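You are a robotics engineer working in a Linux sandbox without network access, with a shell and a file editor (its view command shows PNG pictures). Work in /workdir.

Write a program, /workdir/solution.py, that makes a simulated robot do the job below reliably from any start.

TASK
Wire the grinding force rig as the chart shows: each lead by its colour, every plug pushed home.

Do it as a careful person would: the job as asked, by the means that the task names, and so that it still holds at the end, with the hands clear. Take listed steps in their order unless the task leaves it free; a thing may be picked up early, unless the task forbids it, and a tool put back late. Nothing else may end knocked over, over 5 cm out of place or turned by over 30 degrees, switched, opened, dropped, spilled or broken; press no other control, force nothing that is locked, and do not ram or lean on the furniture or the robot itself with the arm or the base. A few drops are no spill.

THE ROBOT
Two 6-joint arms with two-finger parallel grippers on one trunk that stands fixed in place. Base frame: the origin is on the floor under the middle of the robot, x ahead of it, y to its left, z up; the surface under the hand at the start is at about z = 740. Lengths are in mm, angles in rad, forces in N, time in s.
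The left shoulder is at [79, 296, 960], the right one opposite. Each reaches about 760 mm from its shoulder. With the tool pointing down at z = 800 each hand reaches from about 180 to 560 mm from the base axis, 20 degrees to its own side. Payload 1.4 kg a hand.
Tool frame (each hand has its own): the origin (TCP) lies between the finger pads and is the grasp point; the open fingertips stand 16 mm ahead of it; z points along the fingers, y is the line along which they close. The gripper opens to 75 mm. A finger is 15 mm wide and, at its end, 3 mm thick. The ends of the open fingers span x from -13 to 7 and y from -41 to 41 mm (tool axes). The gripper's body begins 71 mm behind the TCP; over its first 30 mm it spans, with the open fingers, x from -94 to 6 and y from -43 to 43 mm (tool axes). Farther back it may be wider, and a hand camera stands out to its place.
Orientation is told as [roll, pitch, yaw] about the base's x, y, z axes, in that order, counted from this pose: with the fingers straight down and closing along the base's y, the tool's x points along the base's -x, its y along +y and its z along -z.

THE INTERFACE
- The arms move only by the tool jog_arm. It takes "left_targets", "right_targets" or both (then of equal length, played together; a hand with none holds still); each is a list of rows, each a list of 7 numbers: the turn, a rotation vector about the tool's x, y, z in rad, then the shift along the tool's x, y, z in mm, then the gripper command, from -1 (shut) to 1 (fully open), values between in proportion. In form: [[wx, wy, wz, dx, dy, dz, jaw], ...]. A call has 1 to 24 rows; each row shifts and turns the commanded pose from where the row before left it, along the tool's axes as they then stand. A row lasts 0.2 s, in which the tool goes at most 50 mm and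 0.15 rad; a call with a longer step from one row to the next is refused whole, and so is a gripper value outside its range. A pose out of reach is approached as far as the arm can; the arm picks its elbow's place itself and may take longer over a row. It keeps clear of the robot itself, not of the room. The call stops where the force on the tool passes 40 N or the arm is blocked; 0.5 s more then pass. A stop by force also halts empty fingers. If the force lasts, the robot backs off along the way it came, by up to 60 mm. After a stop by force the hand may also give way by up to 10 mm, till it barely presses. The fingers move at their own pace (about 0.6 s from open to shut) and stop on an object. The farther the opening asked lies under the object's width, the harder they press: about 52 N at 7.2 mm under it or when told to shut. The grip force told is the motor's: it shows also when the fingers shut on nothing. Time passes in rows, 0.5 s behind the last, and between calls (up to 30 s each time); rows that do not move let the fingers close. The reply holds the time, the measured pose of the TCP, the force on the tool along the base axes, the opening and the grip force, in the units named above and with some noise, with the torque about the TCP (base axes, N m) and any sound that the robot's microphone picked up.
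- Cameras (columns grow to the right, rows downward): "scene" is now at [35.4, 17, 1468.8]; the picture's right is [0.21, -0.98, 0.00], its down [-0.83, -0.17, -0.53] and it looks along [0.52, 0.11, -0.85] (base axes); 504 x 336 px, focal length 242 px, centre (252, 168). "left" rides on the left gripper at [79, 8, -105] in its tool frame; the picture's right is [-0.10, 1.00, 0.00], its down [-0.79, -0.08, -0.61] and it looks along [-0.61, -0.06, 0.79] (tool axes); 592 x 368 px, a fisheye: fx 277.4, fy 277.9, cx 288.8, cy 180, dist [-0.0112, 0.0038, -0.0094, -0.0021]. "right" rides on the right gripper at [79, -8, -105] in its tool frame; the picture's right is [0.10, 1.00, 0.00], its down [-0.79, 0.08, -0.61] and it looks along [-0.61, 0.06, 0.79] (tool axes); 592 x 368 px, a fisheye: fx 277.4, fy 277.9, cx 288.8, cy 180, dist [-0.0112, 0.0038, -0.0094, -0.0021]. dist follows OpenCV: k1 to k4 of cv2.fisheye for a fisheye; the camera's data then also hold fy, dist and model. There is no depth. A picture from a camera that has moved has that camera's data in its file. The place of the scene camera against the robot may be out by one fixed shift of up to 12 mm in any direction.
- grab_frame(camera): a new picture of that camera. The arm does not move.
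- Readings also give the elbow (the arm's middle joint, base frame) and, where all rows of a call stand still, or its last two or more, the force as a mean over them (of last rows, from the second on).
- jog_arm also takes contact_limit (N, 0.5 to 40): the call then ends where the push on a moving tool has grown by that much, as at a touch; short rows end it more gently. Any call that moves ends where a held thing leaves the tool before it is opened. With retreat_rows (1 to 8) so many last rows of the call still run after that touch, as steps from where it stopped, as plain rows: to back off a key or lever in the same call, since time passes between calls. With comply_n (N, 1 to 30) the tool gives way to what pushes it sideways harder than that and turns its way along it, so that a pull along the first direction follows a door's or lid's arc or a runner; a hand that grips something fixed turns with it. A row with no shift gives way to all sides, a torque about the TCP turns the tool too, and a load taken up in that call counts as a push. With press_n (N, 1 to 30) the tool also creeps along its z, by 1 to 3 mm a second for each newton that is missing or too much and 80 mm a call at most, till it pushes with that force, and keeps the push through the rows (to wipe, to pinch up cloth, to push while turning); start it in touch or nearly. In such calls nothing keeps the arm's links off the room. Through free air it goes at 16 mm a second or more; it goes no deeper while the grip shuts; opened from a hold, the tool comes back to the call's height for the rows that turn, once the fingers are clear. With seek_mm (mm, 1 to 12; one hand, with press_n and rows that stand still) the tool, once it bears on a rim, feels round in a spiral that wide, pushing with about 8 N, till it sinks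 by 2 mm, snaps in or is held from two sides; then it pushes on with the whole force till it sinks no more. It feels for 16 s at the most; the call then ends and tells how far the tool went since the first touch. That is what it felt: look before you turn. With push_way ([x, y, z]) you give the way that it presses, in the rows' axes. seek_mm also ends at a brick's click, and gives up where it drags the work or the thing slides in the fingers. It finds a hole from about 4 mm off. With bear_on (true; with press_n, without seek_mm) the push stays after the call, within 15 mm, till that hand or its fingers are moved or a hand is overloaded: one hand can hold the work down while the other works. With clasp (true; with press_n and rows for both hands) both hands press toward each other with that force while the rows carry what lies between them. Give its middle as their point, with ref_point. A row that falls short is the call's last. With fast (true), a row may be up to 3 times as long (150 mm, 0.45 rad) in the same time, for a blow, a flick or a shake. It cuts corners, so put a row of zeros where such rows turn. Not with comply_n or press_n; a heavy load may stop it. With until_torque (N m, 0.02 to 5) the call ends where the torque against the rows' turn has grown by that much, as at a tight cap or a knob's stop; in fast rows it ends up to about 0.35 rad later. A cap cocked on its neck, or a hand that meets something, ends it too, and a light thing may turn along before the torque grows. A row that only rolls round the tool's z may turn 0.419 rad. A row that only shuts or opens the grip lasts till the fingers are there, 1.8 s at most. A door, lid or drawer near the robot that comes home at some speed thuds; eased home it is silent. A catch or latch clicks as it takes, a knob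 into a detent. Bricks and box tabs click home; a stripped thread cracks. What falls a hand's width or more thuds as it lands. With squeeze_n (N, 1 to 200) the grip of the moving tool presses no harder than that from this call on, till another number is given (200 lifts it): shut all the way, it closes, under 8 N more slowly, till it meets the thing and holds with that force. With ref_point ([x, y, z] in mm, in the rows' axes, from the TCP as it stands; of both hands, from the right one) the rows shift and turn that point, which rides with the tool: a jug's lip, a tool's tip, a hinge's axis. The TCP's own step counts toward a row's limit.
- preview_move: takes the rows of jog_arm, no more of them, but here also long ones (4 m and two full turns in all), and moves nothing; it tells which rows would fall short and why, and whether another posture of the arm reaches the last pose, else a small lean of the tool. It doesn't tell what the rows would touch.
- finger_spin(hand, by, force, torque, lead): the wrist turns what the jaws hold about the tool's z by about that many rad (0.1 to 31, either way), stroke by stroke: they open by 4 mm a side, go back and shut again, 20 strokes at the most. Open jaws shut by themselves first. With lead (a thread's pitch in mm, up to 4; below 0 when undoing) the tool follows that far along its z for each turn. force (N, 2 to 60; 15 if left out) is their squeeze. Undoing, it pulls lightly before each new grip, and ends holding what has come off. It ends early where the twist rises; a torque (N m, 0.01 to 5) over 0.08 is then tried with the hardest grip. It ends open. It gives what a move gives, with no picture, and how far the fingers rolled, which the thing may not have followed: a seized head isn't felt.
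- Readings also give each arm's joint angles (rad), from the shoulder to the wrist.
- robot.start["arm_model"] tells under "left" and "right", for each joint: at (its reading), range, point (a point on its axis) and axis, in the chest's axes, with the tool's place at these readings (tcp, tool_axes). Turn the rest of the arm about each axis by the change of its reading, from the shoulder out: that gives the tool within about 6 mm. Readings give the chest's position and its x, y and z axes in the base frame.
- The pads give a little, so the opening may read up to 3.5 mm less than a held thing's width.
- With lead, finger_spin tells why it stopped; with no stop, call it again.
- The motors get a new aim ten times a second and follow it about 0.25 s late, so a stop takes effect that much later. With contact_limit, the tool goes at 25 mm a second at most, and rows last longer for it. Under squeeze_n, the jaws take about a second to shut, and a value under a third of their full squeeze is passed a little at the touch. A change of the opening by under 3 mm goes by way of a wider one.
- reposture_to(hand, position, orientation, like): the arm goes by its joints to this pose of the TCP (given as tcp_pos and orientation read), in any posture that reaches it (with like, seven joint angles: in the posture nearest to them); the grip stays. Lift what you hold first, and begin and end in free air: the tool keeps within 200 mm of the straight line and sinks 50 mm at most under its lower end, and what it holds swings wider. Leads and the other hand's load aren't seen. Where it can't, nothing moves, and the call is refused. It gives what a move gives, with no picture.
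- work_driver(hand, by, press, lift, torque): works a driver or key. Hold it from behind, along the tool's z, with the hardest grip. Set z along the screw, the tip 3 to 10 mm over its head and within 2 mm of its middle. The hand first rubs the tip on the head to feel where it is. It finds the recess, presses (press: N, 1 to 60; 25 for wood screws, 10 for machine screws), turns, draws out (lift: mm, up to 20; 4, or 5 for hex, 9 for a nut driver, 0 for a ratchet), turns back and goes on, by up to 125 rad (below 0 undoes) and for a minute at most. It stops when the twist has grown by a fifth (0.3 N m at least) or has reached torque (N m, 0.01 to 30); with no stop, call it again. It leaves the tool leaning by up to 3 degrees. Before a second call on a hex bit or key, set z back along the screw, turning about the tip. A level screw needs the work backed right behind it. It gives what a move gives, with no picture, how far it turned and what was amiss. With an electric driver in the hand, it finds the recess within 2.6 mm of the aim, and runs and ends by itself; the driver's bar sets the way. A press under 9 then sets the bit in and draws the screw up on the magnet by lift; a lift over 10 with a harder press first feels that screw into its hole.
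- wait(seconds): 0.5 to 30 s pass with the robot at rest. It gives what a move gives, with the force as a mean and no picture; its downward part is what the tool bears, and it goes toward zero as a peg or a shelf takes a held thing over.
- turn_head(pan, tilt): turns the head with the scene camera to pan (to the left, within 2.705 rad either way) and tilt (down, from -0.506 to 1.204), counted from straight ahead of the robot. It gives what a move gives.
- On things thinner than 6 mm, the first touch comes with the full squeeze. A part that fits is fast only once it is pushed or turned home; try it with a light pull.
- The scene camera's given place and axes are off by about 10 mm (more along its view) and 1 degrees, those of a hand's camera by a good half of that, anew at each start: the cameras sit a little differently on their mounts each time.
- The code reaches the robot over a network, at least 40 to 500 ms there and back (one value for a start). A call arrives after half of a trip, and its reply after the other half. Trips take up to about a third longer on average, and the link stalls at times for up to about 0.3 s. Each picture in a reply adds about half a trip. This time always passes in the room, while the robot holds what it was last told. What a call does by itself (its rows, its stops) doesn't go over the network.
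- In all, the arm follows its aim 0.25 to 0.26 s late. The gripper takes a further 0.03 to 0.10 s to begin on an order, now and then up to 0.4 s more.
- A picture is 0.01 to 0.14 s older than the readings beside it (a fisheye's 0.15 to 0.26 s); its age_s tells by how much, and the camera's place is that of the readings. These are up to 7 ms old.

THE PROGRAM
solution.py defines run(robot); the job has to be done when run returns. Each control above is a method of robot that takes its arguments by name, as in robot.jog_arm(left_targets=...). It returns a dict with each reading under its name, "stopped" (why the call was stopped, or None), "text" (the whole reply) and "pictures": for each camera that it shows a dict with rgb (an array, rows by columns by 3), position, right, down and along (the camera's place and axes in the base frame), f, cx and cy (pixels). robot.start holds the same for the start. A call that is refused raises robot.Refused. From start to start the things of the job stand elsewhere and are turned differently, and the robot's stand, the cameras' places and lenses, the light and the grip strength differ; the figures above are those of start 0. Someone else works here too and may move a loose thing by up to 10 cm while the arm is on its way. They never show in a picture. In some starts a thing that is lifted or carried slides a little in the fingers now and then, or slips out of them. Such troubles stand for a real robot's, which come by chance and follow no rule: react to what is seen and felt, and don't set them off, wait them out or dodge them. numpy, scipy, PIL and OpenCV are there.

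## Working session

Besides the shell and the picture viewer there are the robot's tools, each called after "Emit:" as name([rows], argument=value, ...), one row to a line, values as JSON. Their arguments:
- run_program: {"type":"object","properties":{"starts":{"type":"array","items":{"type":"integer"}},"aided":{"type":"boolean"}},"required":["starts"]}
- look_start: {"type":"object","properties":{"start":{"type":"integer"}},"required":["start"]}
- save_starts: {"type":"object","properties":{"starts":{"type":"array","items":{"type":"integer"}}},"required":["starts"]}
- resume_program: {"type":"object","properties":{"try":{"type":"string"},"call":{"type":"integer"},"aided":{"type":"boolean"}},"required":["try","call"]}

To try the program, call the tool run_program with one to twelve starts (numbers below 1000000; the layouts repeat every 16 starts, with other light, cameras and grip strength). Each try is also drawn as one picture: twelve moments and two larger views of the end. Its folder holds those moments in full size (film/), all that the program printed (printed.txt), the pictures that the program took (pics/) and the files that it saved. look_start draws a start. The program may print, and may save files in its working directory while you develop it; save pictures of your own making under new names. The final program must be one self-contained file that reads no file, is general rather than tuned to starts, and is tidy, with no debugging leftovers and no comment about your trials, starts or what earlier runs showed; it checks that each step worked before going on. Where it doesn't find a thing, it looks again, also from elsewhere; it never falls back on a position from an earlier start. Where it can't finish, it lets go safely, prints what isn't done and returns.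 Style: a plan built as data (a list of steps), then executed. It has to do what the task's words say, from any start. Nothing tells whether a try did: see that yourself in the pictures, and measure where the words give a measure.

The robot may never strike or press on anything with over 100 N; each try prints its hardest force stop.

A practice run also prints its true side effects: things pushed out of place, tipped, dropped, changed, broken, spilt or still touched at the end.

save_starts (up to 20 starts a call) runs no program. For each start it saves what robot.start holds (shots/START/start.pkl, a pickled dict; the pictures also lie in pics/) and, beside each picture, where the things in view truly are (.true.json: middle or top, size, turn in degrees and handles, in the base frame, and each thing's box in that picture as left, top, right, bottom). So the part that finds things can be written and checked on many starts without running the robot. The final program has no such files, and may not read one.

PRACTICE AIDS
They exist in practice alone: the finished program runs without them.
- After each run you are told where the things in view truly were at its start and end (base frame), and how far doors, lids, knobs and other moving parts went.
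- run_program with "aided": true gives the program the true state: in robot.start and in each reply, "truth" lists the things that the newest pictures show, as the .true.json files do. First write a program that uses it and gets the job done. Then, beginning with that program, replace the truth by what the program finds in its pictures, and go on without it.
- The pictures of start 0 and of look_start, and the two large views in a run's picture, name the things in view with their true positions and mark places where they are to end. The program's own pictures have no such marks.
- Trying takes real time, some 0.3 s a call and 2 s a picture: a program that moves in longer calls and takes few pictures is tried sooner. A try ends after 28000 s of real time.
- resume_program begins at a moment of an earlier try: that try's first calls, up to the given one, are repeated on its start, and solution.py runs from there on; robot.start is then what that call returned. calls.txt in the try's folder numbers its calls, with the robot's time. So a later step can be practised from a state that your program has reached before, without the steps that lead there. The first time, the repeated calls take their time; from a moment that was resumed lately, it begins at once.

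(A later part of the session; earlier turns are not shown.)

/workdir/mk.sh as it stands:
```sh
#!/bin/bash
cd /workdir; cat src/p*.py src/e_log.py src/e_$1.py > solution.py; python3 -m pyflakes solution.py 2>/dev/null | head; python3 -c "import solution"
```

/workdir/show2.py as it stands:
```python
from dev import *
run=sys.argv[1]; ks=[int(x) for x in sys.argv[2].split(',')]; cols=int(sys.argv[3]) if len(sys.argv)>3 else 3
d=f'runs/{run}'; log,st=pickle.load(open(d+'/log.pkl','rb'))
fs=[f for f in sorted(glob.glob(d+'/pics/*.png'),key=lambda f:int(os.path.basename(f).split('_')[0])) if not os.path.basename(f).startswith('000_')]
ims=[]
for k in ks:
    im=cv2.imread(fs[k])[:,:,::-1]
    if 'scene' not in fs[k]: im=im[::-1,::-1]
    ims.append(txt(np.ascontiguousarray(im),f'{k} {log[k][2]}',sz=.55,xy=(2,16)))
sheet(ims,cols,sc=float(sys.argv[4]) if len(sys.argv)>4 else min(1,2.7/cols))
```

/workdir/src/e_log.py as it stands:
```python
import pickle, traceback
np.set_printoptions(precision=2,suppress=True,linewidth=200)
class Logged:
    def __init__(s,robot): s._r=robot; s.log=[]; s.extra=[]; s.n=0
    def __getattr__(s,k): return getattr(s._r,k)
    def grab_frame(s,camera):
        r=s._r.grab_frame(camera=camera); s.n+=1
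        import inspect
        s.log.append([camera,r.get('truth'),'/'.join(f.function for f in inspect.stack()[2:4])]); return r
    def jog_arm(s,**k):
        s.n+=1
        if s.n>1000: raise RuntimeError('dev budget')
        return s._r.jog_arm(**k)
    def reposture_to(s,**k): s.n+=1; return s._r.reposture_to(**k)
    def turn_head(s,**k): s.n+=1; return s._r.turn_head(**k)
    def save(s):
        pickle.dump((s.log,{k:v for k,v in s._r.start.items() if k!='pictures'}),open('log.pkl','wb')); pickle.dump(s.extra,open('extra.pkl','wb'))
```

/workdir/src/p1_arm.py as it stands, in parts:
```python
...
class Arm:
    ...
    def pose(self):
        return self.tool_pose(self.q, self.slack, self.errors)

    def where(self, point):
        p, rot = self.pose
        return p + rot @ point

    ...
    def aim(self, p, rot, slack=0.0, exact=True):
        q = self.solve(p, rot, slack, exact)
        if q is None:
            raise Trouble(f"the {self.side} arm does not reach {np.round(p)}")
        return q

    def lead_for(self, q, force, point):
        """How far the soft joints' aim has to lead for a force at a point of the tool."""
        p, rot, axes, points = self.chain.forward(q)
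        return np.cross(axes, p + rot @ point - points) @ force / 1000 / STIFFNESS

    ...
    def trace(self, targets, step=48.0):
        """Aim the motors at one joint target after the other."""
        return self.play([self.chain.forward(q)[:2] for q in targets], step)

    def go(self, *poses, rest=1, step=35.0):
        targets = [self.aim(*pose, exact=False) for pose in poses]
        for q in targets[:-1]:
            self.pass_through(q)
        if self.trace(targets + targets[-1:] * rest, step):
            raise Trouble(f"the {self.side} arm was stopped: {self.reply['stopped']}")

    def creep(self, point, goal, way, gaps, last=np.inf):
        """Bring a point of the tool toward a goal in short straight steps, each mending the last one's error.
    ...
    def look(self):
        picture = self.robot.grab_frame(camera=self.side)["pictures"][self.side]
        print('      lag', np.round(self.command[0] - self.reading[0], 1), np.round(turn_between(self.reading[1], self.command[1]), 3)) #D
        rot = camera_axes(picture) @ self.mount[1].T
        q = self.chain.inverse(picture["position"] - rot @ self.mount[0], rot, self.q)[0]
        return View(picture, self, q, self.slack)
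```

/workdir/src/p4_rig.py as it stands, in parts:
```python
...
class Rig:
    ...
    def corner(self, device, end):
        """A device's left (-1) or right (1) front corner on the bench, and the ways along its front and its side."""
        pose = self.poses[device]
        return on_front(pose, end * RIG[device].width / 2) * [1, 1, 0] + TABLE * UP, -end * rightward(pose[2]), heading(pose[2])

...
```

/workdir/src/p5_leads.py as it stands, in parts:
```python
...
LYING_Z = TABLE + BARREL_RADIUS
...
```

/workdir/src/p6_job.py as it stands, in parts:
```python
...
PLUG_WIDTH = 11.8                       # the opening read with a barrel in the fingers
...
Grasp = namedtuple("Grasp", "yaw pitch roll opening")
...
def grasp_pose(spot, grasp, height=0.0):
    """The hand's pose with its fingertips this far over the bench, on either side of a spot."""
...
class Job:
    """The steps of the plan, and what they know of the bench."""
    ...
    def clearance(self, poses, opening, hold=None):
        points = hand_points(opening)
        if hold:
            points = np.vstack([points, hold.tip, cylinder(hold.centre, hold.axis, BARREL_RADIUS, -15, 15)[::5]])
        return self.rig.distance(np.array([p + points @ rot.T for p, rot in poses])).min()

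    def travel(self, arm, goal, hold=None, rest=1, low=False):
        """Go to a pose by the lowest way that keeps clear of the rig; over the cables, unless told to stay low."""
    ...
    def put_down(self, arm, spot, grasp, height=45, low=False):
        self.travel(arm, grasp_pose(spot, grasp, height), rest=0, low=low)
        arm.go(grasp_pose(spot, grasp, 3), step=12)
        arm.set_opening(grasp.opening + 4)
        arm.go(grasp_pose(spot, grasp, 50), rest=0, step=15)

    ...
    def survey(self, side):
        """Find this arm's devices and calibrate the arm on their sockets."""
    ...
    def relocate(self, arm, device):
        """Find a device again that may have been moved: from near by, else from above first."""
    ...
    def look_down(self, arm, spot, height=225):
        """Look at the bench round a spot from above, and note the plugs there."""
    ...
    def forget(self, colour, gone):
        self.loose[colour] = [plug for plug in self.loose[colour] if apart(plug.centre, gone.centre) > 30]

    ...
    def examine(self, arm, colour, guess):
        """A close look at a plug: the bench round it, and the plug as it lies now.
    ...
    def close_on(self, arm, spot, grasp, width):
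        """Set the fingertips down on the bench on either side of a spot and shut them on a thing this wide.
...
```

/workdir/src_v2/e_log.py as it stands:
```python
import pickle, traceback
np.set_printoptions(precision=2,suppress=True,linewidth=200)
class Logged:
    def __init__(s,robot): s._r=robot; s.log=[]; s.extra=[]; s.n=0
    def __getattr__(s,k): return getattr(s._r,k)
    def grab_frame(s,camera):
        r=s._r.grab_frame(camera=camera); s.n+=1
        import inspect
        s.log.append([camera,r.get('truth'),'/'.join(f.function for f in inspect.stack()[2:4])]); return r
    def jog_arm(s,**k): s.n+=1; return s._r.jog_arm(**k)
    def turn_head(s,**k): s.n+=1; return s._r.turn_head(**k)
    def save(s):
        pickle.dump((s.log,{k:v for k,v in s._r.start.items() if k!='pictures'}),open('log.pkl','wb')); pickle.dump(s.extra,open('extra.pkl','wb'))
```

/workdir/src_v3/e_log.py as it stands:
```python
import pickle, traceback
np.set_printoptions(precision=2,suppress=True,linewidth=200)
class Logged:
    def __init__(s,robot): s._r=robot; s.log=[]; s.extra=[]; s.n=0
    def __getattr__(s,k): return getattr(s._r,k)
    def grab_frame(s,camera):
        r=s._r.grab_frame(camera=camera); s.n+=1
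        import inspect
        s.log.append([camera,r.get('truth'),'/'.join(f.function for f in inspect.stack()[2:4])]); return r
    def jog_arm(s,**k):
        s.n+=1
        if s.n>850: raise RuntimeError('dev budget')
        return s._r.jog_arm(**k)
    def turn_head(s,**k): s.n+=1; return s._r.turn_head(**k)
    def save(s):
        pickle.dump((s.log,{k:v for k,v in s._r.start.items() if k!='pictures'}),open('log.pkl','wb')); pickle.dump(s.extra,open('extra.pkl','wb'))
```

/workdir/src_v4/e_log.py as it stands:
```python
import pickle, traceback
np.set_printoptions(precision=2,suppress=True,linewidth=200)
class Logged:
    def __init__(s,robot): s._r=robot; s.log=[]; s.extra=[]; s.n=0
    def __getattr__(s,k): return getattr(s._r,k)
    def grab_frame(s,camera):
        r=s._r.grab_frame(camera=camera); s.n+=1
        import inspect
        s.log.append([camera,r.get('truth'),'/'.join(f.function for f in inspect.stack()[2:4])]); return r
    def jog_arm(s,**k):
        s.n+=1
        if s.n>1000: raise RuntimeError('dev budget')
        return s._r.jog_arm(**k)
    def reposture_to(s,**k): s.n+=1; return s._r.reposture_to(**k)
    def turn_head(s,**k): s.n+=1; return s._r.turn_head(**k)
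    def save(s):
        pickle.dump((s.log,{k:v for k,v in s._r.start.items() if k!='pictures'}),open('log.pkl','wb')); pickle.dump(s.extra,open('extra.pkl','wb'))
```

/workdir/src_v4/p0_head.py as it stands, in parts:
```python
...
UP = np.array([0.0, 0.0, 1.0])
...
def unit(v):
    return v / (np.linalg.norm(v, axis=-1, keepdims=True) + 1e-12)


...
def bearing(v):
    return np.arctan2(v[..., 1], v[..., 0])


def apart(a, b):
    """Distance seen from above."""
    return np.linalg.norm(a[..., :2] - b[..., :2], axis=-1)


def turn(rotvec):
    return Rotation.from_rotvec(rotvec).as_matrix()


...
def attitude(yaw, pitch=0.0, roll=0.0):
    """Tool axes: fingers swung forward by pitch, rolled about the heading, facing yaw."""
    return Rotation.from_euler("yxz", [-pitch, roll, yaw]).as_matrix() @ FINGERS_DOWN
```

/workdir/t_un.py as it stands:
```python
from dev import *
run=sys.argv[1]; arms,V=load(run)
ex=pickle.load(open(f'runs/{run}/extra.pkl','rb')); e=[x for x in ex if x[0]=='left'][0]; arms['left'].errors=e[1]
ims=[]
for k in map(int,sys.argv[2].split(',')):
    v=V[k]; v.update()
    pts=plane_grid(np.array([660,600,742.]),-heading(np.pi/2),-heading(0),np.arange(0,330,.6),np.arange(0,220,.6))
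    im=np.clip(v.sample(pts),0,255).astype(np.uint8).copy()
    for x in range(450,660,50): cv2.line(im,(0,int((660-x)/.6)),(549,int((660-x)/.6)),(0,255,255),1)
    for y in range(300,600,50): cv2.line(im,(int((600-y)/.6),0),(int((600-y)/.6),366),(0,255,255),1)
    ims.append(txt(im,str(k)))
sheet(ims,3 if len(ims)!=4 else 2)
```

```bash
cd /workdir && python3 show2.py 050_start4 11,16,18,22 2; python3 - <<'E'
import cv2
a=cv2.imread('/workdir/v/a.png'); cv2.imwrite('/workdir/v/b.png',a)
E
python3 t_un.py 050_start4 8,10,22
```

```text
(no output)
```

View /workdir/v/a.png

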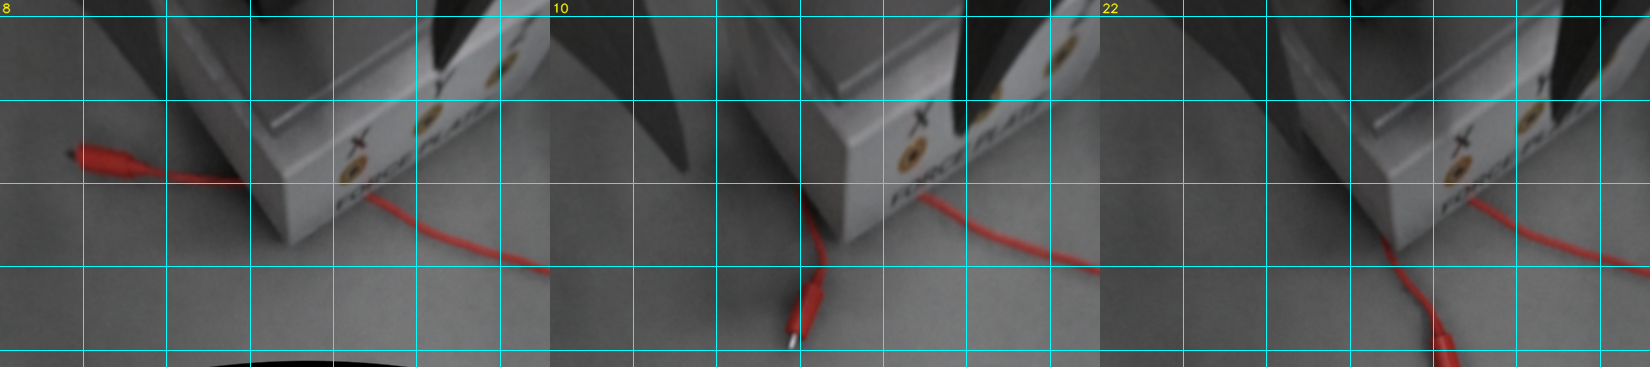

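View /workdir/v/b.png

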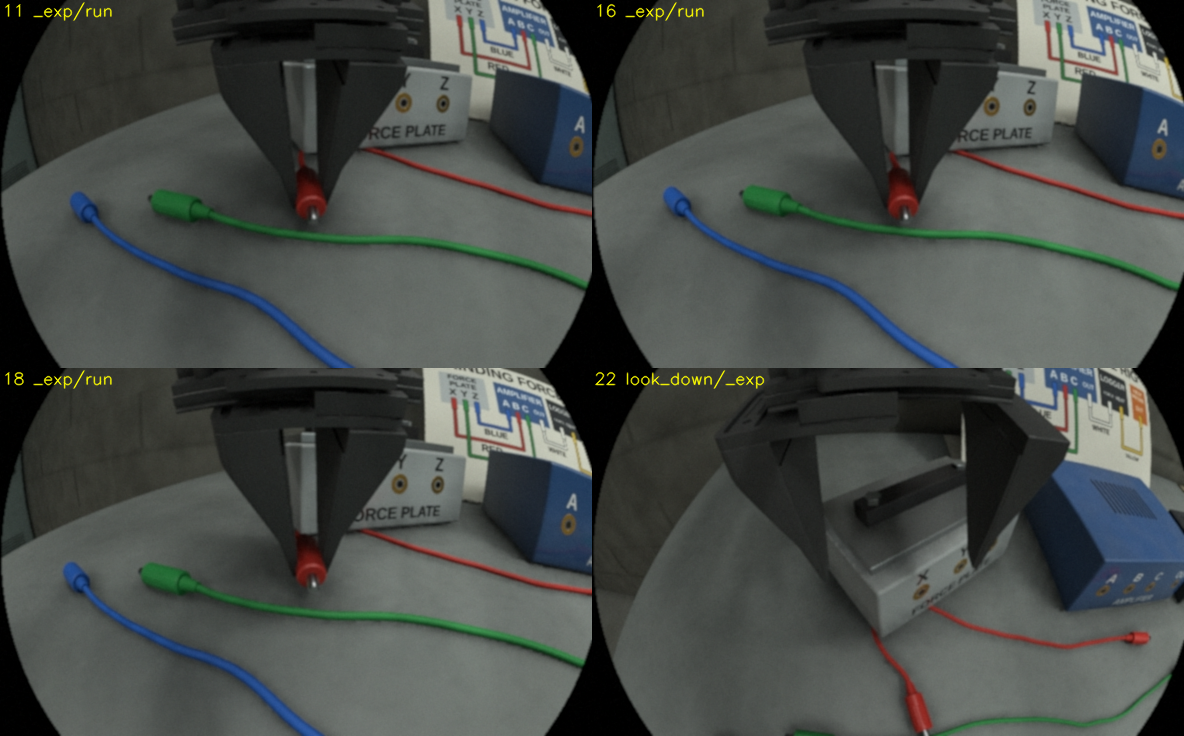

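```bash
cd /workdir && cat > src/e_peel.py <<'E'
ORDER='PNPN'
def peel(job,arm,dev,robot):
    rig=job.rig; corner,along,back=rig.corner(dev,-1)
    bench,plug=job.examine(arm,'red',max(job.loose['red'],key=lambda p:p.centre[1]))
    print(plug)
    pinches=[p for p in job.pinches(arm,bench,'red',plug) if p.reach==0]
    print([(round(p.cost),np.round(p.grasp,2)) for p in pinches])
    grasp=min(pinches,key=lambda p:p.cost+50*abs(p.grasp.yaw)).grasp
    arm.opening=grasp.opening
    job.travel(arm,grasp_pose(plug.centre,grasp,45))
    job.close_on(arm,plug.centre,grasp,PLUG_WIDTH); print(arm.width)
    way=unit(-back+0.1*along)
    p,rot=grasp_pose(plug.centre,grasp,10)
    arm.go((p,rot),step=12)
    target=corner-150*back+20*along+p-plug.centre+6*UP
    force=3; last=arm.pose[0]
    for _ in range(40):
        at=arm.pose[0]*[1,1,0]+p[2]*UP; way=unit(target-at)
        q=arm.aim(at+6*way,rot,arm.slack,exact=False)
        stop=arm.trace([q+arm.lead_for(q,force*(way+0.1*UP),np.zeros(3))]*2)
        moved=apart(arm.pose[0],at)
        print('  ',force,arm.pose[0],round(moved,1),arm.force,arm.width,stop)
        if apart(arm.pose[0],target)<40 or stop or force>12: break
        if moved<3: force+=2
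    if not stop: arm.trace([q+arm.lead_for(q,f*(way+0.1*UP),np.zeros(3)) for f in np.linspace(force,0,5)])
    spot=(arm.pose[0]-p+plug.centre)*[1,1,0]+LYING_Z*UP-10*way
    job.put_down(arm,spot,grasp,8,low=True)
    job.forget('red',plug); job.loose['red'].append(plug._replace(centre=spot))
def nudge(job,arm,dev,robot):
    rig=job.rig; corner,along,back=rig.corner(dev,-1)
    way=unit(back+0.25*along)
    spot=corner+16*along+42*UP
    rot=attitude(bearing(way)-0.4,1.25)@turn(-1.57*UP); tip=np.array([4,0,16.])
    arm.opening=0.0
    job.travel(arm,(spot-25*way-rot@tip+60*UP,rot))
    arm.go((spot-25*way-rot@tip,rot))
    arm.creep(tip,spot,way,(15,8,2,-2))
    p0=arm.where(tip); up=0; force=8; gone=0
    for _ in range(30):
        q=arm.aim(spot+(3+gone)*way-rot@tip,rot,arm.slack,exact=False)
        stop=arm.trace([q+arm.lead_for(q,force*(way+up*UP),tip)]*2)
        d=arm.where(tip)-p0
        if force>18: print('  ',force,round(d@back,1),round(d@along,1),round(d[2],1),arm.force,stop)
        last,gone=gone,max(gone,d@way-5)
        if d@back>20 or stop or d[2]>20 or force>29: break
        if gone<last+2: force+=4 if force<16 else 1.5
    if not stop:
        arm.trace([q+arm.lead_for(q,f*(way+up*UP),tip) for f in np.linspace(force,0,8)])
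    arm.go((arm.pose[0]-25*way,rot),(arm.pose[0]-45*way+90*UP,rot))
def _exp(robot):
    job=Job(robot); job.survey('left'); arm=job.arms['left']; rig=job.rig; dev='force plate'
    first=rig.poses[dev].copy(); c0=rig.corner(dev,-1)
    job.look_down(arm,c0[0]+6*UP)
    for o in ORDER:
        {'P':peel,'N':nudge}[o](job,arm,dev,robot)
        job.relocate(arm,dev)
        c=rig.corner(dev,-1)[0]-c0[0]
        job.look_down(arm,rig.corner(dev,-1)[0]+6*UP)
        print('DONE',o,'pose',rig.poses[dev]-first,'corner',c@c0[1],c@c0[2],'pic',len(robot.log)-1)
def run(robot):
    robot=Logged(robot); import sys; robot.out=sys.stdout;  sys.stdout=open('trace.txt','w',buffering=1)
    try: _exp(robot)
    except Exception: traceback.print_exc()
    robot.save(); sys.stdout=robot.out
E
./mk.sh peel
```

```text
(no output)
```

Emit:
run_program(starts=[4], aided=true)

```text
start 4: the program ran to its end; ended at 190 s after 162 calls; force stops 0; side effects: none; picture: runs/051_start4/film.png
truly, at the start (base frame, mm): red lead middle [523.0, 335.0, 742.0]; red plug middle [565.0, 536.0, 746.0], turned -11.0 degrees; red plug middle [481.0, 135.0, 746.0], turned -12.0 degrees; green lead middle [419.0, 265.0, 742.0]; green plug middle [420.0, 469.0, 746.0], turned 0.0 degrees; green plug middle [418.0, 60.0, 746.0], turned 0.0 degrees; blue lead middle [354.0, 337.0, 742.0]; blue plug middle [392.0, 538.0, 746.0], turned -11.0 degrees; blue plug middle [315.0, 136.0, 746.0], turned -11.0 degrees; white lead middle [350.0, -122.0, 742.0]; white plug middle [343.0, 22.0, 746.0], turned 3.0 degrees; white plug middle [358.0, -267.0, 746.0], turned 3.0 degrees; yellow lead middle [385.0, -54.0, 742.0]; yellow plug middle [375.0, 90.0, 746.0], turned 4.0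 degrees; yellow plug middle [394.0, -199.0, 746.0], turned 4.0 degrees; logger middle [576.0, -83.0, 782.0], turned -87.0 degrees
truly, at the end (base frame, mm): red lead middle [527.0, 355.0, 743.0]; red plug middle [529.0, 425.0, 747.0], turned 74.0 degrees; red plug middle [486.0, 167.0, 746.0], turned -17.0 degrees; green lead middle [419.0, 265.0, 742.0]; green plug middle [420.0, 469.0, 746.0], turned 0.0 degrees; green plug middle [418.0, 60.0, 746.0], turned 0.0 degrees; blue lead middle [354.0, 337.0, 742.0]; blue plug middle [392.0, 538.0, 746.0], turned -11.0 degrees; blue plug middle [315.0, 136.0, 746.0], turned -11.0 degrees; white lead middle [350.0, -122.0, 742.0]; white plug middle [343.0, 22.0, 746.0], turned 3.0 degrees; white plug middle [358.0, -267.0, 746.0], turned 3.0 degrees; yellow lead middle [385.0, -54.0, 742.0]; yellow plug middle [375.0, 90.0, 746.0], turned 4.0 degrees; yellow plug middle [394.0, -199.0, 746.0], turned 4.0 degrees; force plate middle [620.0, 405.0, 790.0], turned -70.0 degrees
```

```bash
cd /workdir && for s in 4; do grep -v "   lag" runs/051_start$s/trace.txt | cut -c1-140 ; done; python3 t_un.py 051_start4 $(grep DONE runs/051_start4/trace.txt | awk '{print $NF}' | paste -sd,)
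```

```text
left 8 14 [0.27 0.37 0.39 0.5 ] {'force plate': array([559.82, 355.86,   0.58]), 'amplifier': array([526.22, 121.92,  -0.01])}
Plug(centre=array([562.97, 534.98, 746.  ]), yaw=np.float64(1.3824606407312423), score=np.float32(0.7418203), covered=np.False_)
[(32, array([ 1.38,  0.  , -0.45, 26.  ]))]
   down 0 0 -0.7 -2 [-5.5 -2.8  1.5] [ 2.25 -1.65 -6.57] 1.2
   down 0 0 -0.7 -2 [3.1 3.3 2.3] [-5.66 -5.57 -8.86] 1.2
12.2
   3 [539.73 528.85 761.86] 16.3 [3.  2.9 0.2] 12.2 None
   3 [523.84 517.3  761.98] 19.6 [2.4 3.1 0.5] 12.2 None
   3 [510.92 503.   762.27] 19.3 [ 2.1  3.1 -1. ] 12.2 None
   3 [500.99 488.57 762.34] 17.5 [ 2.9  1.8 -0.2] 12.2 None
   3 [494.47 476.69 764.89] 13.6 [ 4.   1.6 -1.1] 12.2 None
   3 [491.46 466.55 766.44] 10.6 [ 4.9  3.5 -2.6] 12.2 None
   3 [489.79 460.2  767.18] 6.6 [ 3.5  1.9 -1.3] 12.2 None
   3 [490.04 457.43 767.88] 2.8 [ 4.6  3.3 -1.7] 12.2 None
   5 [487.5  451.93 766.13] 6.1 [ 4.2  4.4 -1.3] 12.2 None
   5 [485.32 449.19 766.9 ] 3.5 [ 5.1  5.1 -2.9] 12.2 None
   5 [484.52 447.55 767.37] 1.8 [ 4.4  4.7 -2. ] 12.2 None
   7 [480.34 443.08 765.63] 6.1 [ 5.2  5.2 -2. ] 12.2 None
   7 [478.72 440.63 767.54] 2.9 [ 6.2  5.9 -1.4] 12.2 None
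   9 [473.98 434.76 766.83] 7.5 [ 6.3  5.3 -2.4] 12.2 None
   9 [471.13 431.3  766.9 ] 4.5 [ 7.1  7.4 -3.7] 12.2 None
   9 [470.93 428.02 767.56] 3.3 [ 7.9  7.1 -3.1] 12.2 None
   9 [470.81 426.79 767.16] 1.2 [ 8.1  7.7 -3.3] 12.2 None
   11 [469.27 423.37 767.45] 3.7 [ 8.   8.7 -2.5] 12.2 None
   11 [468.05 422.4  767.56] 1.6 [ 8.2  8.9 -3. ] 12.2 None
   13 [464.84 418.69 766.99] 4.9 [ 9.1  8.4 -3.3] 12.2 None
   relocate force plate
   moved [-1.32 -3.11  0.04]
DONE P pose [-1.32 -3.11  0.04] corner 1.9637334031922893 -6.613089262919302 pic 13
   19.0 13.7 -7.9 2.2 [-20.4  -7.5   1.1] None
   19.0 13.9 -7.3 1.9 [-25.6  -8.3   4.2] None
   20.5 14.5 -7.4 2.0 [-27.2  -8.6   4.9] None
   22.0 15.0 -7.4 2.1 [-29.6  -9.7   5.7] None
   23.5 15.3 -7.9 2.3 [-32.8 -11.3   7.1] None
   25.0 15.7 -7.7 2.6 [-30.  -11.6   7.4] None
      ! 84 left hand out of reach, approached as far as the arm can: row 1 (row 1: joint 4 at its end (1 is at the shoulder); short by 5.0 m
   26.5 35.5 -15.9 2.2 [-15.   -8.2  -2.7] None
   relocate force plate
   moved [ 5.59 24.39 -0.2 ]
DONE N pose [ 4.28 21.28 -0.15] corner -14.464465999525281 28.172203904990887 pic 17
Plug(centre=array([523.6 , 414.88, 746.  ]), yaw=np.float64(-0.2874145491349278), score=np.float32(0.5227995), covered=np.False_)
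[(44, array([-0.29,  0.65,  0.45, 26.  ]))]
   down 0 0 1.1 -2 [-2.2 -2.3  3.7] [ 5.33  6.98 -2.84] 1.1
   down 0 0 0.9 -2 [-2.4 -1.2  4.6] [-1.29  6.19 -7.64] 1.1
11.9
   3 [510.64 409.92 771.61] 3.5 [ 6.6  3.4 -3.8] 11.9 None
   3 [509.48 409.75 771.77] 1.2 [ 7.5  3.1 -3.5] 11.9 None
   5 [506.84 409.27 770.49] 2.7 [ 9.1  3.8 -4.5] 11.9 None
   7 [502.83 409.23 768.71] 4.0 [11.3  5.1 -4.3] 11.9 None
   7 [502.75 411.73 774.35] 2.5 [10.9  4.5 -3.3] 11.9 None
   9 [500.   412.05 773.36] 2.8 [13.   7.1 -5.5] 11.9 None
   11 [495.73 411.02 771.16] 4.4 [13.1  6.7 -5.2] 11.9 None
   11 [492.41 409.8  770.92] 3.5 [14.5  8.1 -5.5] 11.5 None
   11 [488.29 407.16 770.95] 4.9 [12.1  5.  -4.8] 11.5 None
   11 [485.61 405.41 772.59] 3.2 [11.3  5.  -3.1] 11.5 None
   11 [483.57 403.75 773.2 ] 2.6 [13.5  8.3 -6. ] 11.5 None
   13 [478.66 401.01 771.62] 5.6 [12.7  5.  -4. ] 11.5 None
   relocate force plate
   moved [ -3.02 -13.08   0.09]
DONE P pose [ 1.26  8.2  -0.06] corner -6.023533258633507 10.583339655762197 pic 22
   19.0 5.0 0.2 2.5 [-20.6  -3.3   4.1] None
   20.5 5.4 0.1 2.7 [-22.4  -5.2   2.3] None
   22.0 5.7 0.1 3.0 [-23.4  -6.    2.3] None
   23.5 5.8 0.1 3.0 [-25.7  -5.6   3.1] None
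   25.0 6.2 -0.0 3.0 [-27.8  -5.6   2.8] None
   26.5 6.5 -0.0 3.3 [-28.2  -6.3   3.4] None
   28.0 6.9 -0.0 3.3 [-30.3  -7.5   2.7] None
   29.5 28.6 -11.2 3.4 [-16.   -6.6   0.1] None
   relocate force plate
   moved [ 5.81 21.92 -0.17]
DONE N pose [ 7.07 30.12 -0.23] corner -19.01401549844688 42.07584646125082 pic 26
```

View /workdir/v/a.png

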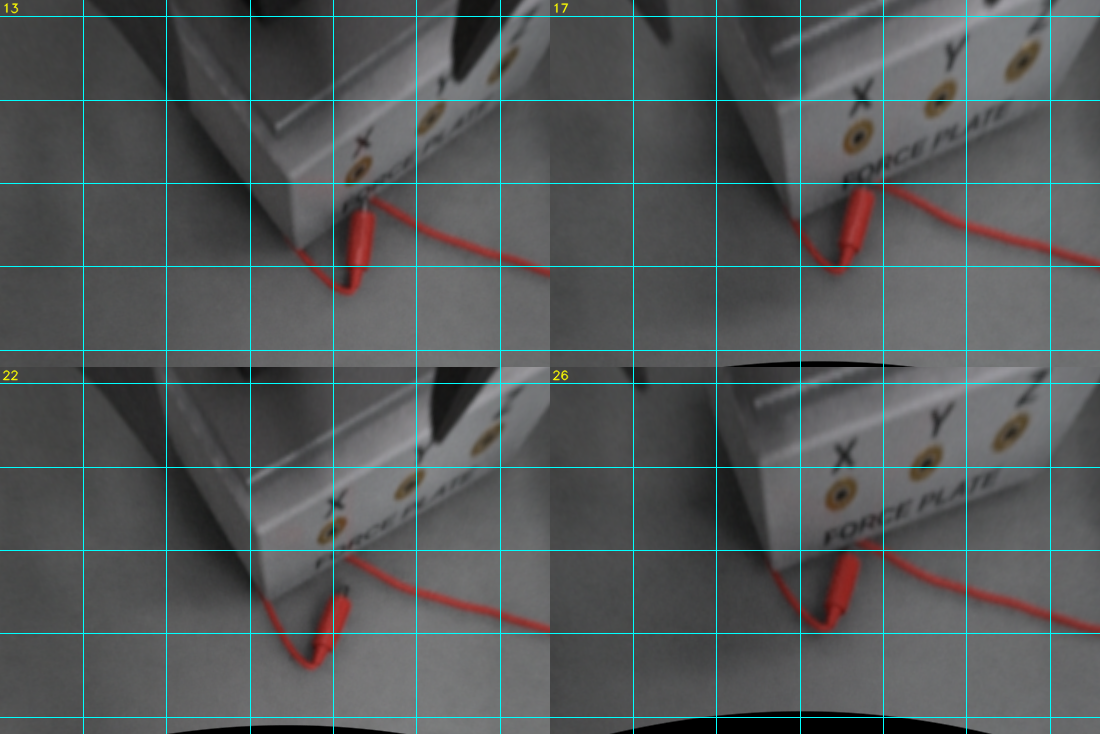

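```bash
cd /workdir && cp src/e_peel.py old/e_peel_pn.py && cat > src/e_peel.py <<'E'
def _exp(robot):
    job=Job(robot); job.survey('left'); arm=job.arms['left']; rig=job.rig; dev='force plate'
    first=rig.poses[dev].copy(); corner,along,back=c0=rig.corner(dev,-1)
    job.look_down(arm,c0[0]+6*UP)
    bench,plug=job.examine(arm,'red',max(job.loose['red'],key=lambda p:p.centre[1]))
    grasp=Grasp(plug.yaw,0,-0.45,26)
    arm.opening=grasp.opening
    job.travel(arm,grasp_pose(plug.centre,grasp,45))
    job.close_on(arm,plug.centre,grasp,PLUG_WIDTH); print(arm.width)
    exit=corner+35*back
    out=unit(-0.6*back-0.8*along)
    poses=[grasp_pose(plug.centre,grasp,12),grasp_pose(exit+62*out-10*along+6*UP,grasp,35),grasp_pose(exit+40*out+6*UP,grasp._replace(roll=-0.3),55)]
    print([job.clearance([p],12) for p in poses])
    arm.go(*poses,step=12); arm.look()
    p0,rot=arm.pose; way=unit(UP+0.35*out); force=3; gone=0
    for _ in range(40):
        q=arm.aim(p0+(gone+3)*way,rot,arm.slack,exact=False)
        stop=arm.trace([q+arm.lead_for(q,force*way,np.zeros(3))]*2)
        d=arm.pose[0]-p0
        last,gone=gone,max(gone,d@way)
        if force>=7: arm.look()
        print('  ',force,round(d@way,1),d-(d@way)*way,arm.force,arm.width,stop,len(robot.log)-1,[(t['centre'],t['yaw'],t['tilt']) for t in robot.log[-1][1] if t['name']=='force plate'])
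        if gone>130 or stop or force>26: break
        if gone<last+2: force+=2
    if not stop: arm.trace([q+arm.lead_for(q,f*way,np.zeros(3)) for f in np.linspace(force,0,8)])
    arm.look()
    job.put_down(arm,exit+(60+gone*0.7)*out+6*UP,grasp,25,low=True)
    job.relocate(arm,dev)
    c=rig.corner(dev,-1)[0]-c0[0]
    job.look_down(arm,rig.corner(dev,-1)[0]+6*UP)
    print('DONE','pose',rig.poses[dev]-first,'corner',c@c0[1],c@c0[2],'pic',len(robot.log)-1)
def run(robot):
    robot=Logged(robot); import sys; robot.out=sys.stdout;  sys.stdout=open('trace.txt','w',buffering=1)
    try: _exp(robot)
    except Exception: traceback.print_exc()
    robot.save(); sys.stdout=robot.out
E
./mk.sh peel
```

```text
(no output)
```

Emit:
run_program(starts=[4], aided=true)

```text
start 4: the program ran to its end; ended at 89 s after 88 calls; force stops 0; side effects: none; picture: runs/052_start4/film.png
truly, at the start (base frame, mm): red lead middle [523.0, 335.0, 742.0]; red plug middle [565.0, 536.0, 746.0], turned -11.0 degrees; red plug middle [481.0, 135.0, 746.0], turned -12.0 degrees; green lead middle [419.0, 265.0, 742.0]; green plug middle [420.0, 469.0, 746.0], turned 0.0 degrees; green plug middle [418.0, 60.0, 746.0], turned 0.0 degrees; blue lead middle [354.0, 337.0, 742.0]; blue plug middle [392.0, 538.0, 746.0], turned -11.0 degrees; blue plug middle [315.0, 136.0, 746.0], turned -11.0 degrees; white lead middle [350.0, -122.0, 742.0]; white plug middle [343.0, 22.0, 746.0], turned 3.0 degrees; white plug middle [358.0, -267.0, 746.0], turned 3.0 degrees; yellow lead middle [385.0, -54.0, 742.0]; yellow plug middle [375.0, 90.0, 746.0], turned 4.0 degrees; yellow plug middle [394.0, -199.0, 746.0], turned 4.0 degrees; logger middle [576.0, -83.0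, 782.0], turned -87.0 degrees
truly, at the end (base frame, mm): red lead middle [502.0, 348.0, 745.0]; red plug middle [548.0, 533.0, 748.0], turned -170.0 degrees; red plug middle [381.0, 193.0, 747.0], turned -57.0 degrees; green lead middle [420.0, 265.0, 742.0]; green plug middle [425.0, 469.0, 746.0], turned -3.0 degrees; green plug middle [418.0, 60.0, 746.0], turned 0.0 degrees; blue lead middle [354.0, 337.0, 742.0]; blue plug middle [392.0, 538.0, 746.0], turned -11.0 degrees; blue plug middle [315.0, 136.0, 746.0], turned -11.0 degrees; white lead middle [350.0, -122.0, 742.0]; white plug middle [343.0, 22.0, 746.0], turned 3.0 degrees; white plug middle [358.0, -267.0, 746.0], turned 3.0 degrees; yellow lead middle [385.0, -54.0, 742.0]; yellow plug middle [375.0, 90.0, 746.0], turned 4.0 degrees; yellow plug middle [394.0, -199.0, 746.0], turned 4.0 degrees; force plate middle [606.0, 388.0, 790.0], turned -55.0 degrees
```

```bash
cd /workdir && for s in 4; do grep -v "   lag" runs/052_start$s/trace.txt | cut -c1-140 ; done
```

```text
left 8 14 [0.39 0.41 0.42 0.49] {'force plate': array([560.01, 355.69,   0.58]), 'amplifier': array([526.65, 121.57,  -0.01])}
   down 0 0 0.8 -2 [-3.4 -1.7  3.1] [ 1.17 -2.79 -8.97] 1.2
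   down 0 0 0.3 -2 [-4.5 -2.2  4.1] [  3.19  -1.32 -10.5 ] 1.2
12.6
[np.float64(29.978491848622344), np.float64(63.11582326136586), np.float64(31.573320216966838)]
   3 0.6 [4.72 5.51 0.89] [ 2.4  0.4 -4.3] 12.2 None 10 [([607.0, 388.0, 790.0], -56.0, 1)]
   5 1.0 [4.86 5.34 0.96] [ 1.  -0.3 -4.5] 12.2 None 10 [([607.0, 388.0, 790.0], -56.0, 1)]
   7 4.4 [7.25 6.04 1.66] [ 1.  -0.1 -2.9] 12.2 None 11 [([607.0, 389.0, 790.0], -56.0, 1)]
   7 9.6 [9.22 6.5  2.25] [ 1.  -0.3 -4.4] 12.2 None 12 [([607.0, 388.0, 790.0], -56.0, 1)]
   7 11.2 [8.63 6.68 2.04] [ 3.4  0.5 -5.1] 12.2 None 13 [([607.0, 388.0, 790.0], -56.0, 1)]
   9 15.2 [12.02  5.85  3.25] [ 5.2  2.1 -5.1] 12.2 None 14 [([607.0, 389.0, 790.0], -56.0, 1)]
   9 17.2 [10.33  4.55  2.85] [ 5.4  0.5 -7.5] 12.2 None 15 [([607.0, 389.0, 790.0], -56.0, 1)]
   9 18.0 [10.49  4.55  2.9 ] [ 4.8  0.4 -7.8] 12.2 None 16 [([607.0, 389.0, 790.0], -56.0, 1)]
   11 19.1 [9.45 4.78 2.53] [ 4.2  0.4 -8.6] 12.2 None 17 [([607.0, 389.0, 790.0], -56.0, 1)]
   13 22.8 [4.42 5.03 0.85] [ 3.4  0.4 -5.2] 12.2 None 18 [([607.0, 389.0, 790.0], -55.0, 1)]
   13 33.1 [10.95  2.68  3.28] [ 2.1 -1.6 -6.6] 11.5 None 19 [([606.0, 388.0, 790.0], -55.0, 1)]
   13 38.6 [ 8.93 -0.53  3.  ] [ 3.6 -1.5 -9.6] 11.5 None 20 [([606.0, 388.0, 790.0], -55.0, 1)]
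   13 40.6 [ 8.3  -2.06  2.98] [  4.7  -2.2 -10.2] 11.5 None 21 [([606.0, 388.0, 790.0], -55.0, 1)]
   13 42.3 [ 8.47 -2.64  3.1 ] [ 5.  -1.9 -9.6] 11.9 None 22 [([606.0, 388.0, 790.0], -55.0, 1)]
   15 44.7 [ 8.4  -3.96  3.24] [  5.2  -1.6 -10.7] 11.9 None 23 [([606.0, 388.0, 790.0], -55.0, 1)]
   15 46.2 [ 8.24 -4.15  3.21] [  5.5  -2.1 -11.4] 11.5 None 24 [([606.0, 388.0, 790.0], -55.0, 1)]
   17 49.9 [ 7.88 -7.24  3.46] [  7.8  -1.4 -13.6] 11.5 None 25 [([606.0, 388.0, 790.0], -55.0, 1)]
   17 51.0 [ 7.6  -8.25  3.49] [  7.2  -3.2 -13.6] 11.5 None 26 [([606.0, 388.0, 790.0], -55.0, 1)]
   19 53.1 [ 8.33 -9.56  3.89] [  9.2  -1.9 -16.2] 11.5 None 27 [([606.0, 388.0, 790.0], -55.0, 1)]
   19 53.0 [ 7.25 -9.56  3.53] [  6.4  -3.  -16.3] 11.5 None 28 [([606.0, 388.0, 790.0], -55.0, 1)]
      ! 74 heard: thud
      ! 74 stopped in row 2 (left hand): the held thing left the tool; the commanded pose is now the measured one
   21 93.3 [25.58  8.87  7.35] [0.  0.8 0.6] 0.0 stopped in row 2 (left hand): the held thing left the tool; the commanded pose is now the m
   relocate force plate
   moved [-0.25  0.17  0.03]
DONE pose [-0.25  0.17  0.03] corner -0.24857979309484038 -2.2781296996029807 pic 34
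```

```bash
cd /workdir && python3 show2.py 052_start4 10,18,28,34 2
```

```text
(no output)
```

View /workdir/v/a.png

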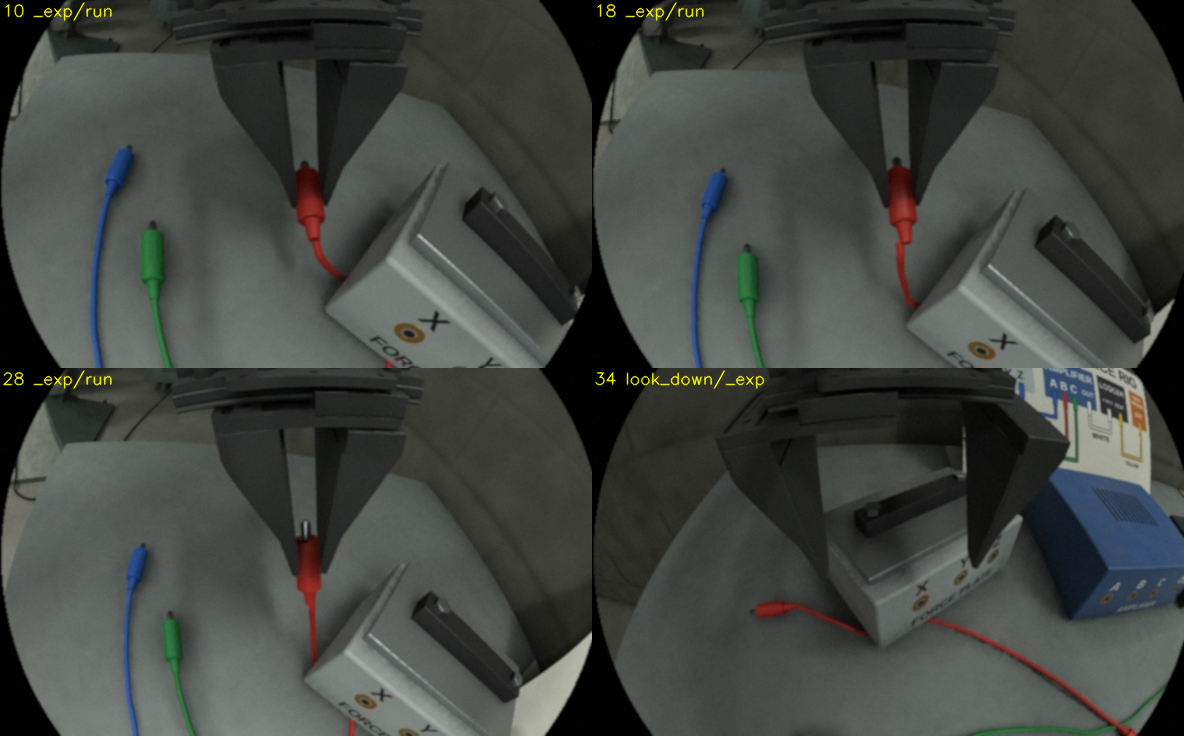

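```bash
cd /workdir && ls && wc -l src/*.py && cat mk.sh && cat src/p0_head.py
```

```text
dev.py
ed.py
mk.sh
mont.py
old
pics
runs
shots
show.py
show2.py
solution.py
src
src_v1
src_v2
src_v3
src_v4
start0
t_aim.py
t_bar.py
t_bar2.py
t_c.py
t_down.py
t_e.py
t_el.py
t_el2.py
t_f.py
t_f2.py
t_face.py
t_h.py
t_h2.py
t_id.py
t_id2.py
t_ins.py
t_l.py
t_m.py
t_n.py
t_o.py
t_o2.py
t_p.py
t_pe.py
t_q.py
t_qs.py
t_r.py
t_s.py
t_sh.py
t_st.py
t_tr.py
t_un.py
t_w.py
t_w2.py
t_x.py
v
   12 src/e_collect.py
   14 src/e_id.py
   17 src/e_log.py
   36 src/e_peel.py
   12 src/e_prev.py
   36 src/e_push.py
   21 src/e_settle.py
    9 src/e_try.py
    7 src/e_unc.py
   84 src/p0_head.py
  225 src/p1_arm.py
  108 src/p2_view.py
  113 src/p3_rings.py
  182 src/p4_rig.py
  268 src/p5_leads.py
  702 src/p6_job.py
 1846 total
#!/bin/bash
cd /workdir; cat src/p*.py src/e_log.py src/e_$1.py > solution.py; python3 -m pyflakes solution.py 2>/dev/null | head; python3 -c "import solution"
"""Wire the grinding force rig as its chart shows.

Lengths are in mm, angles in rad, forces in N, all in the robot's base frame.
"""
from collections import namedtuple
from contextlib import suppress
from itertools import combinations, product

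import cv2
import numpy as np
from scipy.optimize import least_squares, minimize
from scipy.spatial.transform import Rotation

UP = np.array([0.0, 0.0, 1.0])
TABLE = 740.0

# The chart: each lead's two sockets, the left one first.
CHART = {
    "red": (("force plate", "X"), ("amplifier", "B")),
    "green": (("force plate", "Y"), ("amplifier", "C")),
    "blue": (("force plate", "Z"), ("amplifier", "A")),
    "white": (("amplifier", "OUT"), ("logger", "FORCE")),
    "yellow": (("logger", "HEAT"), ("heat probe", "OUT")),
}

# The rig from left to right: box size, and each socket's place to the right of the front's middle.
Box = namedtuple("Box", "width depth height sockets")
RIG = {
    "force plate": Box(170, 110, 99, {"X": -45, "Y": 0, "Z": 45}),
    "amplifier": Box(220, 180, 85, {"A": -80, "B": -35, "C": 10, "OUT": 80}),
    "logger": Box(150, 120, 85, {"FORCE": -35, "HEAT": 35}),
    "heat probe": Box(90, 90, 70, {"OUT": 0}),
}
SOCKET_Z = TABLE + 40
DEVICES_OF = {"left": ("force plate", "amplifier"), "right": ("heat probe", "logger", "amplifier")}


class Trouble(Exception):
    """A step did not work."""


# ---------------------------------------------------------------- geometry

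def unit(v):
    return v / (np.linalg.norm(v, axis=-1, keepdims=True) + 1e-12)


def wrap(angle):
    return (angle + np.pi) % (2 * np.pi) - np.pi


def heading(yaw):
    return np.array([np.cos(yaw), np.sin(yaw), 0.0])


def rightward(yaw):
    return heading(yaw - np.pi / 2)


def bearing(v):
    return np.arctan2(v[..., 1], v[..., 0])


def apart(a, b):
    """Distance seen from above."""
    return np.linalg.norm(a[..., :2] - b[..., :2], axis=-1)


def turn(rotvec):
    return Rotation.from_rotvec(rotvec).as_matrix()


def turn_between(a, b):
    """Rotation vector, in the base frame, that takes orientation a to b."""
    return Rotation.from_matrix(b @ a.T).as_rotvec()


FINGERS_DOWN = np.diag([-1.0, 1.0, -1.0])


def attitude(yaw, pitch=0.0, roll=0.0):
    """Tool axes: fingers swung forward by pitch, rolled about the heading, facing yaw."""
    return Rotation.from_euler("yxz", [-pitch, roll, yaw]).as_matrix() @ FINGERS_DOWN
```

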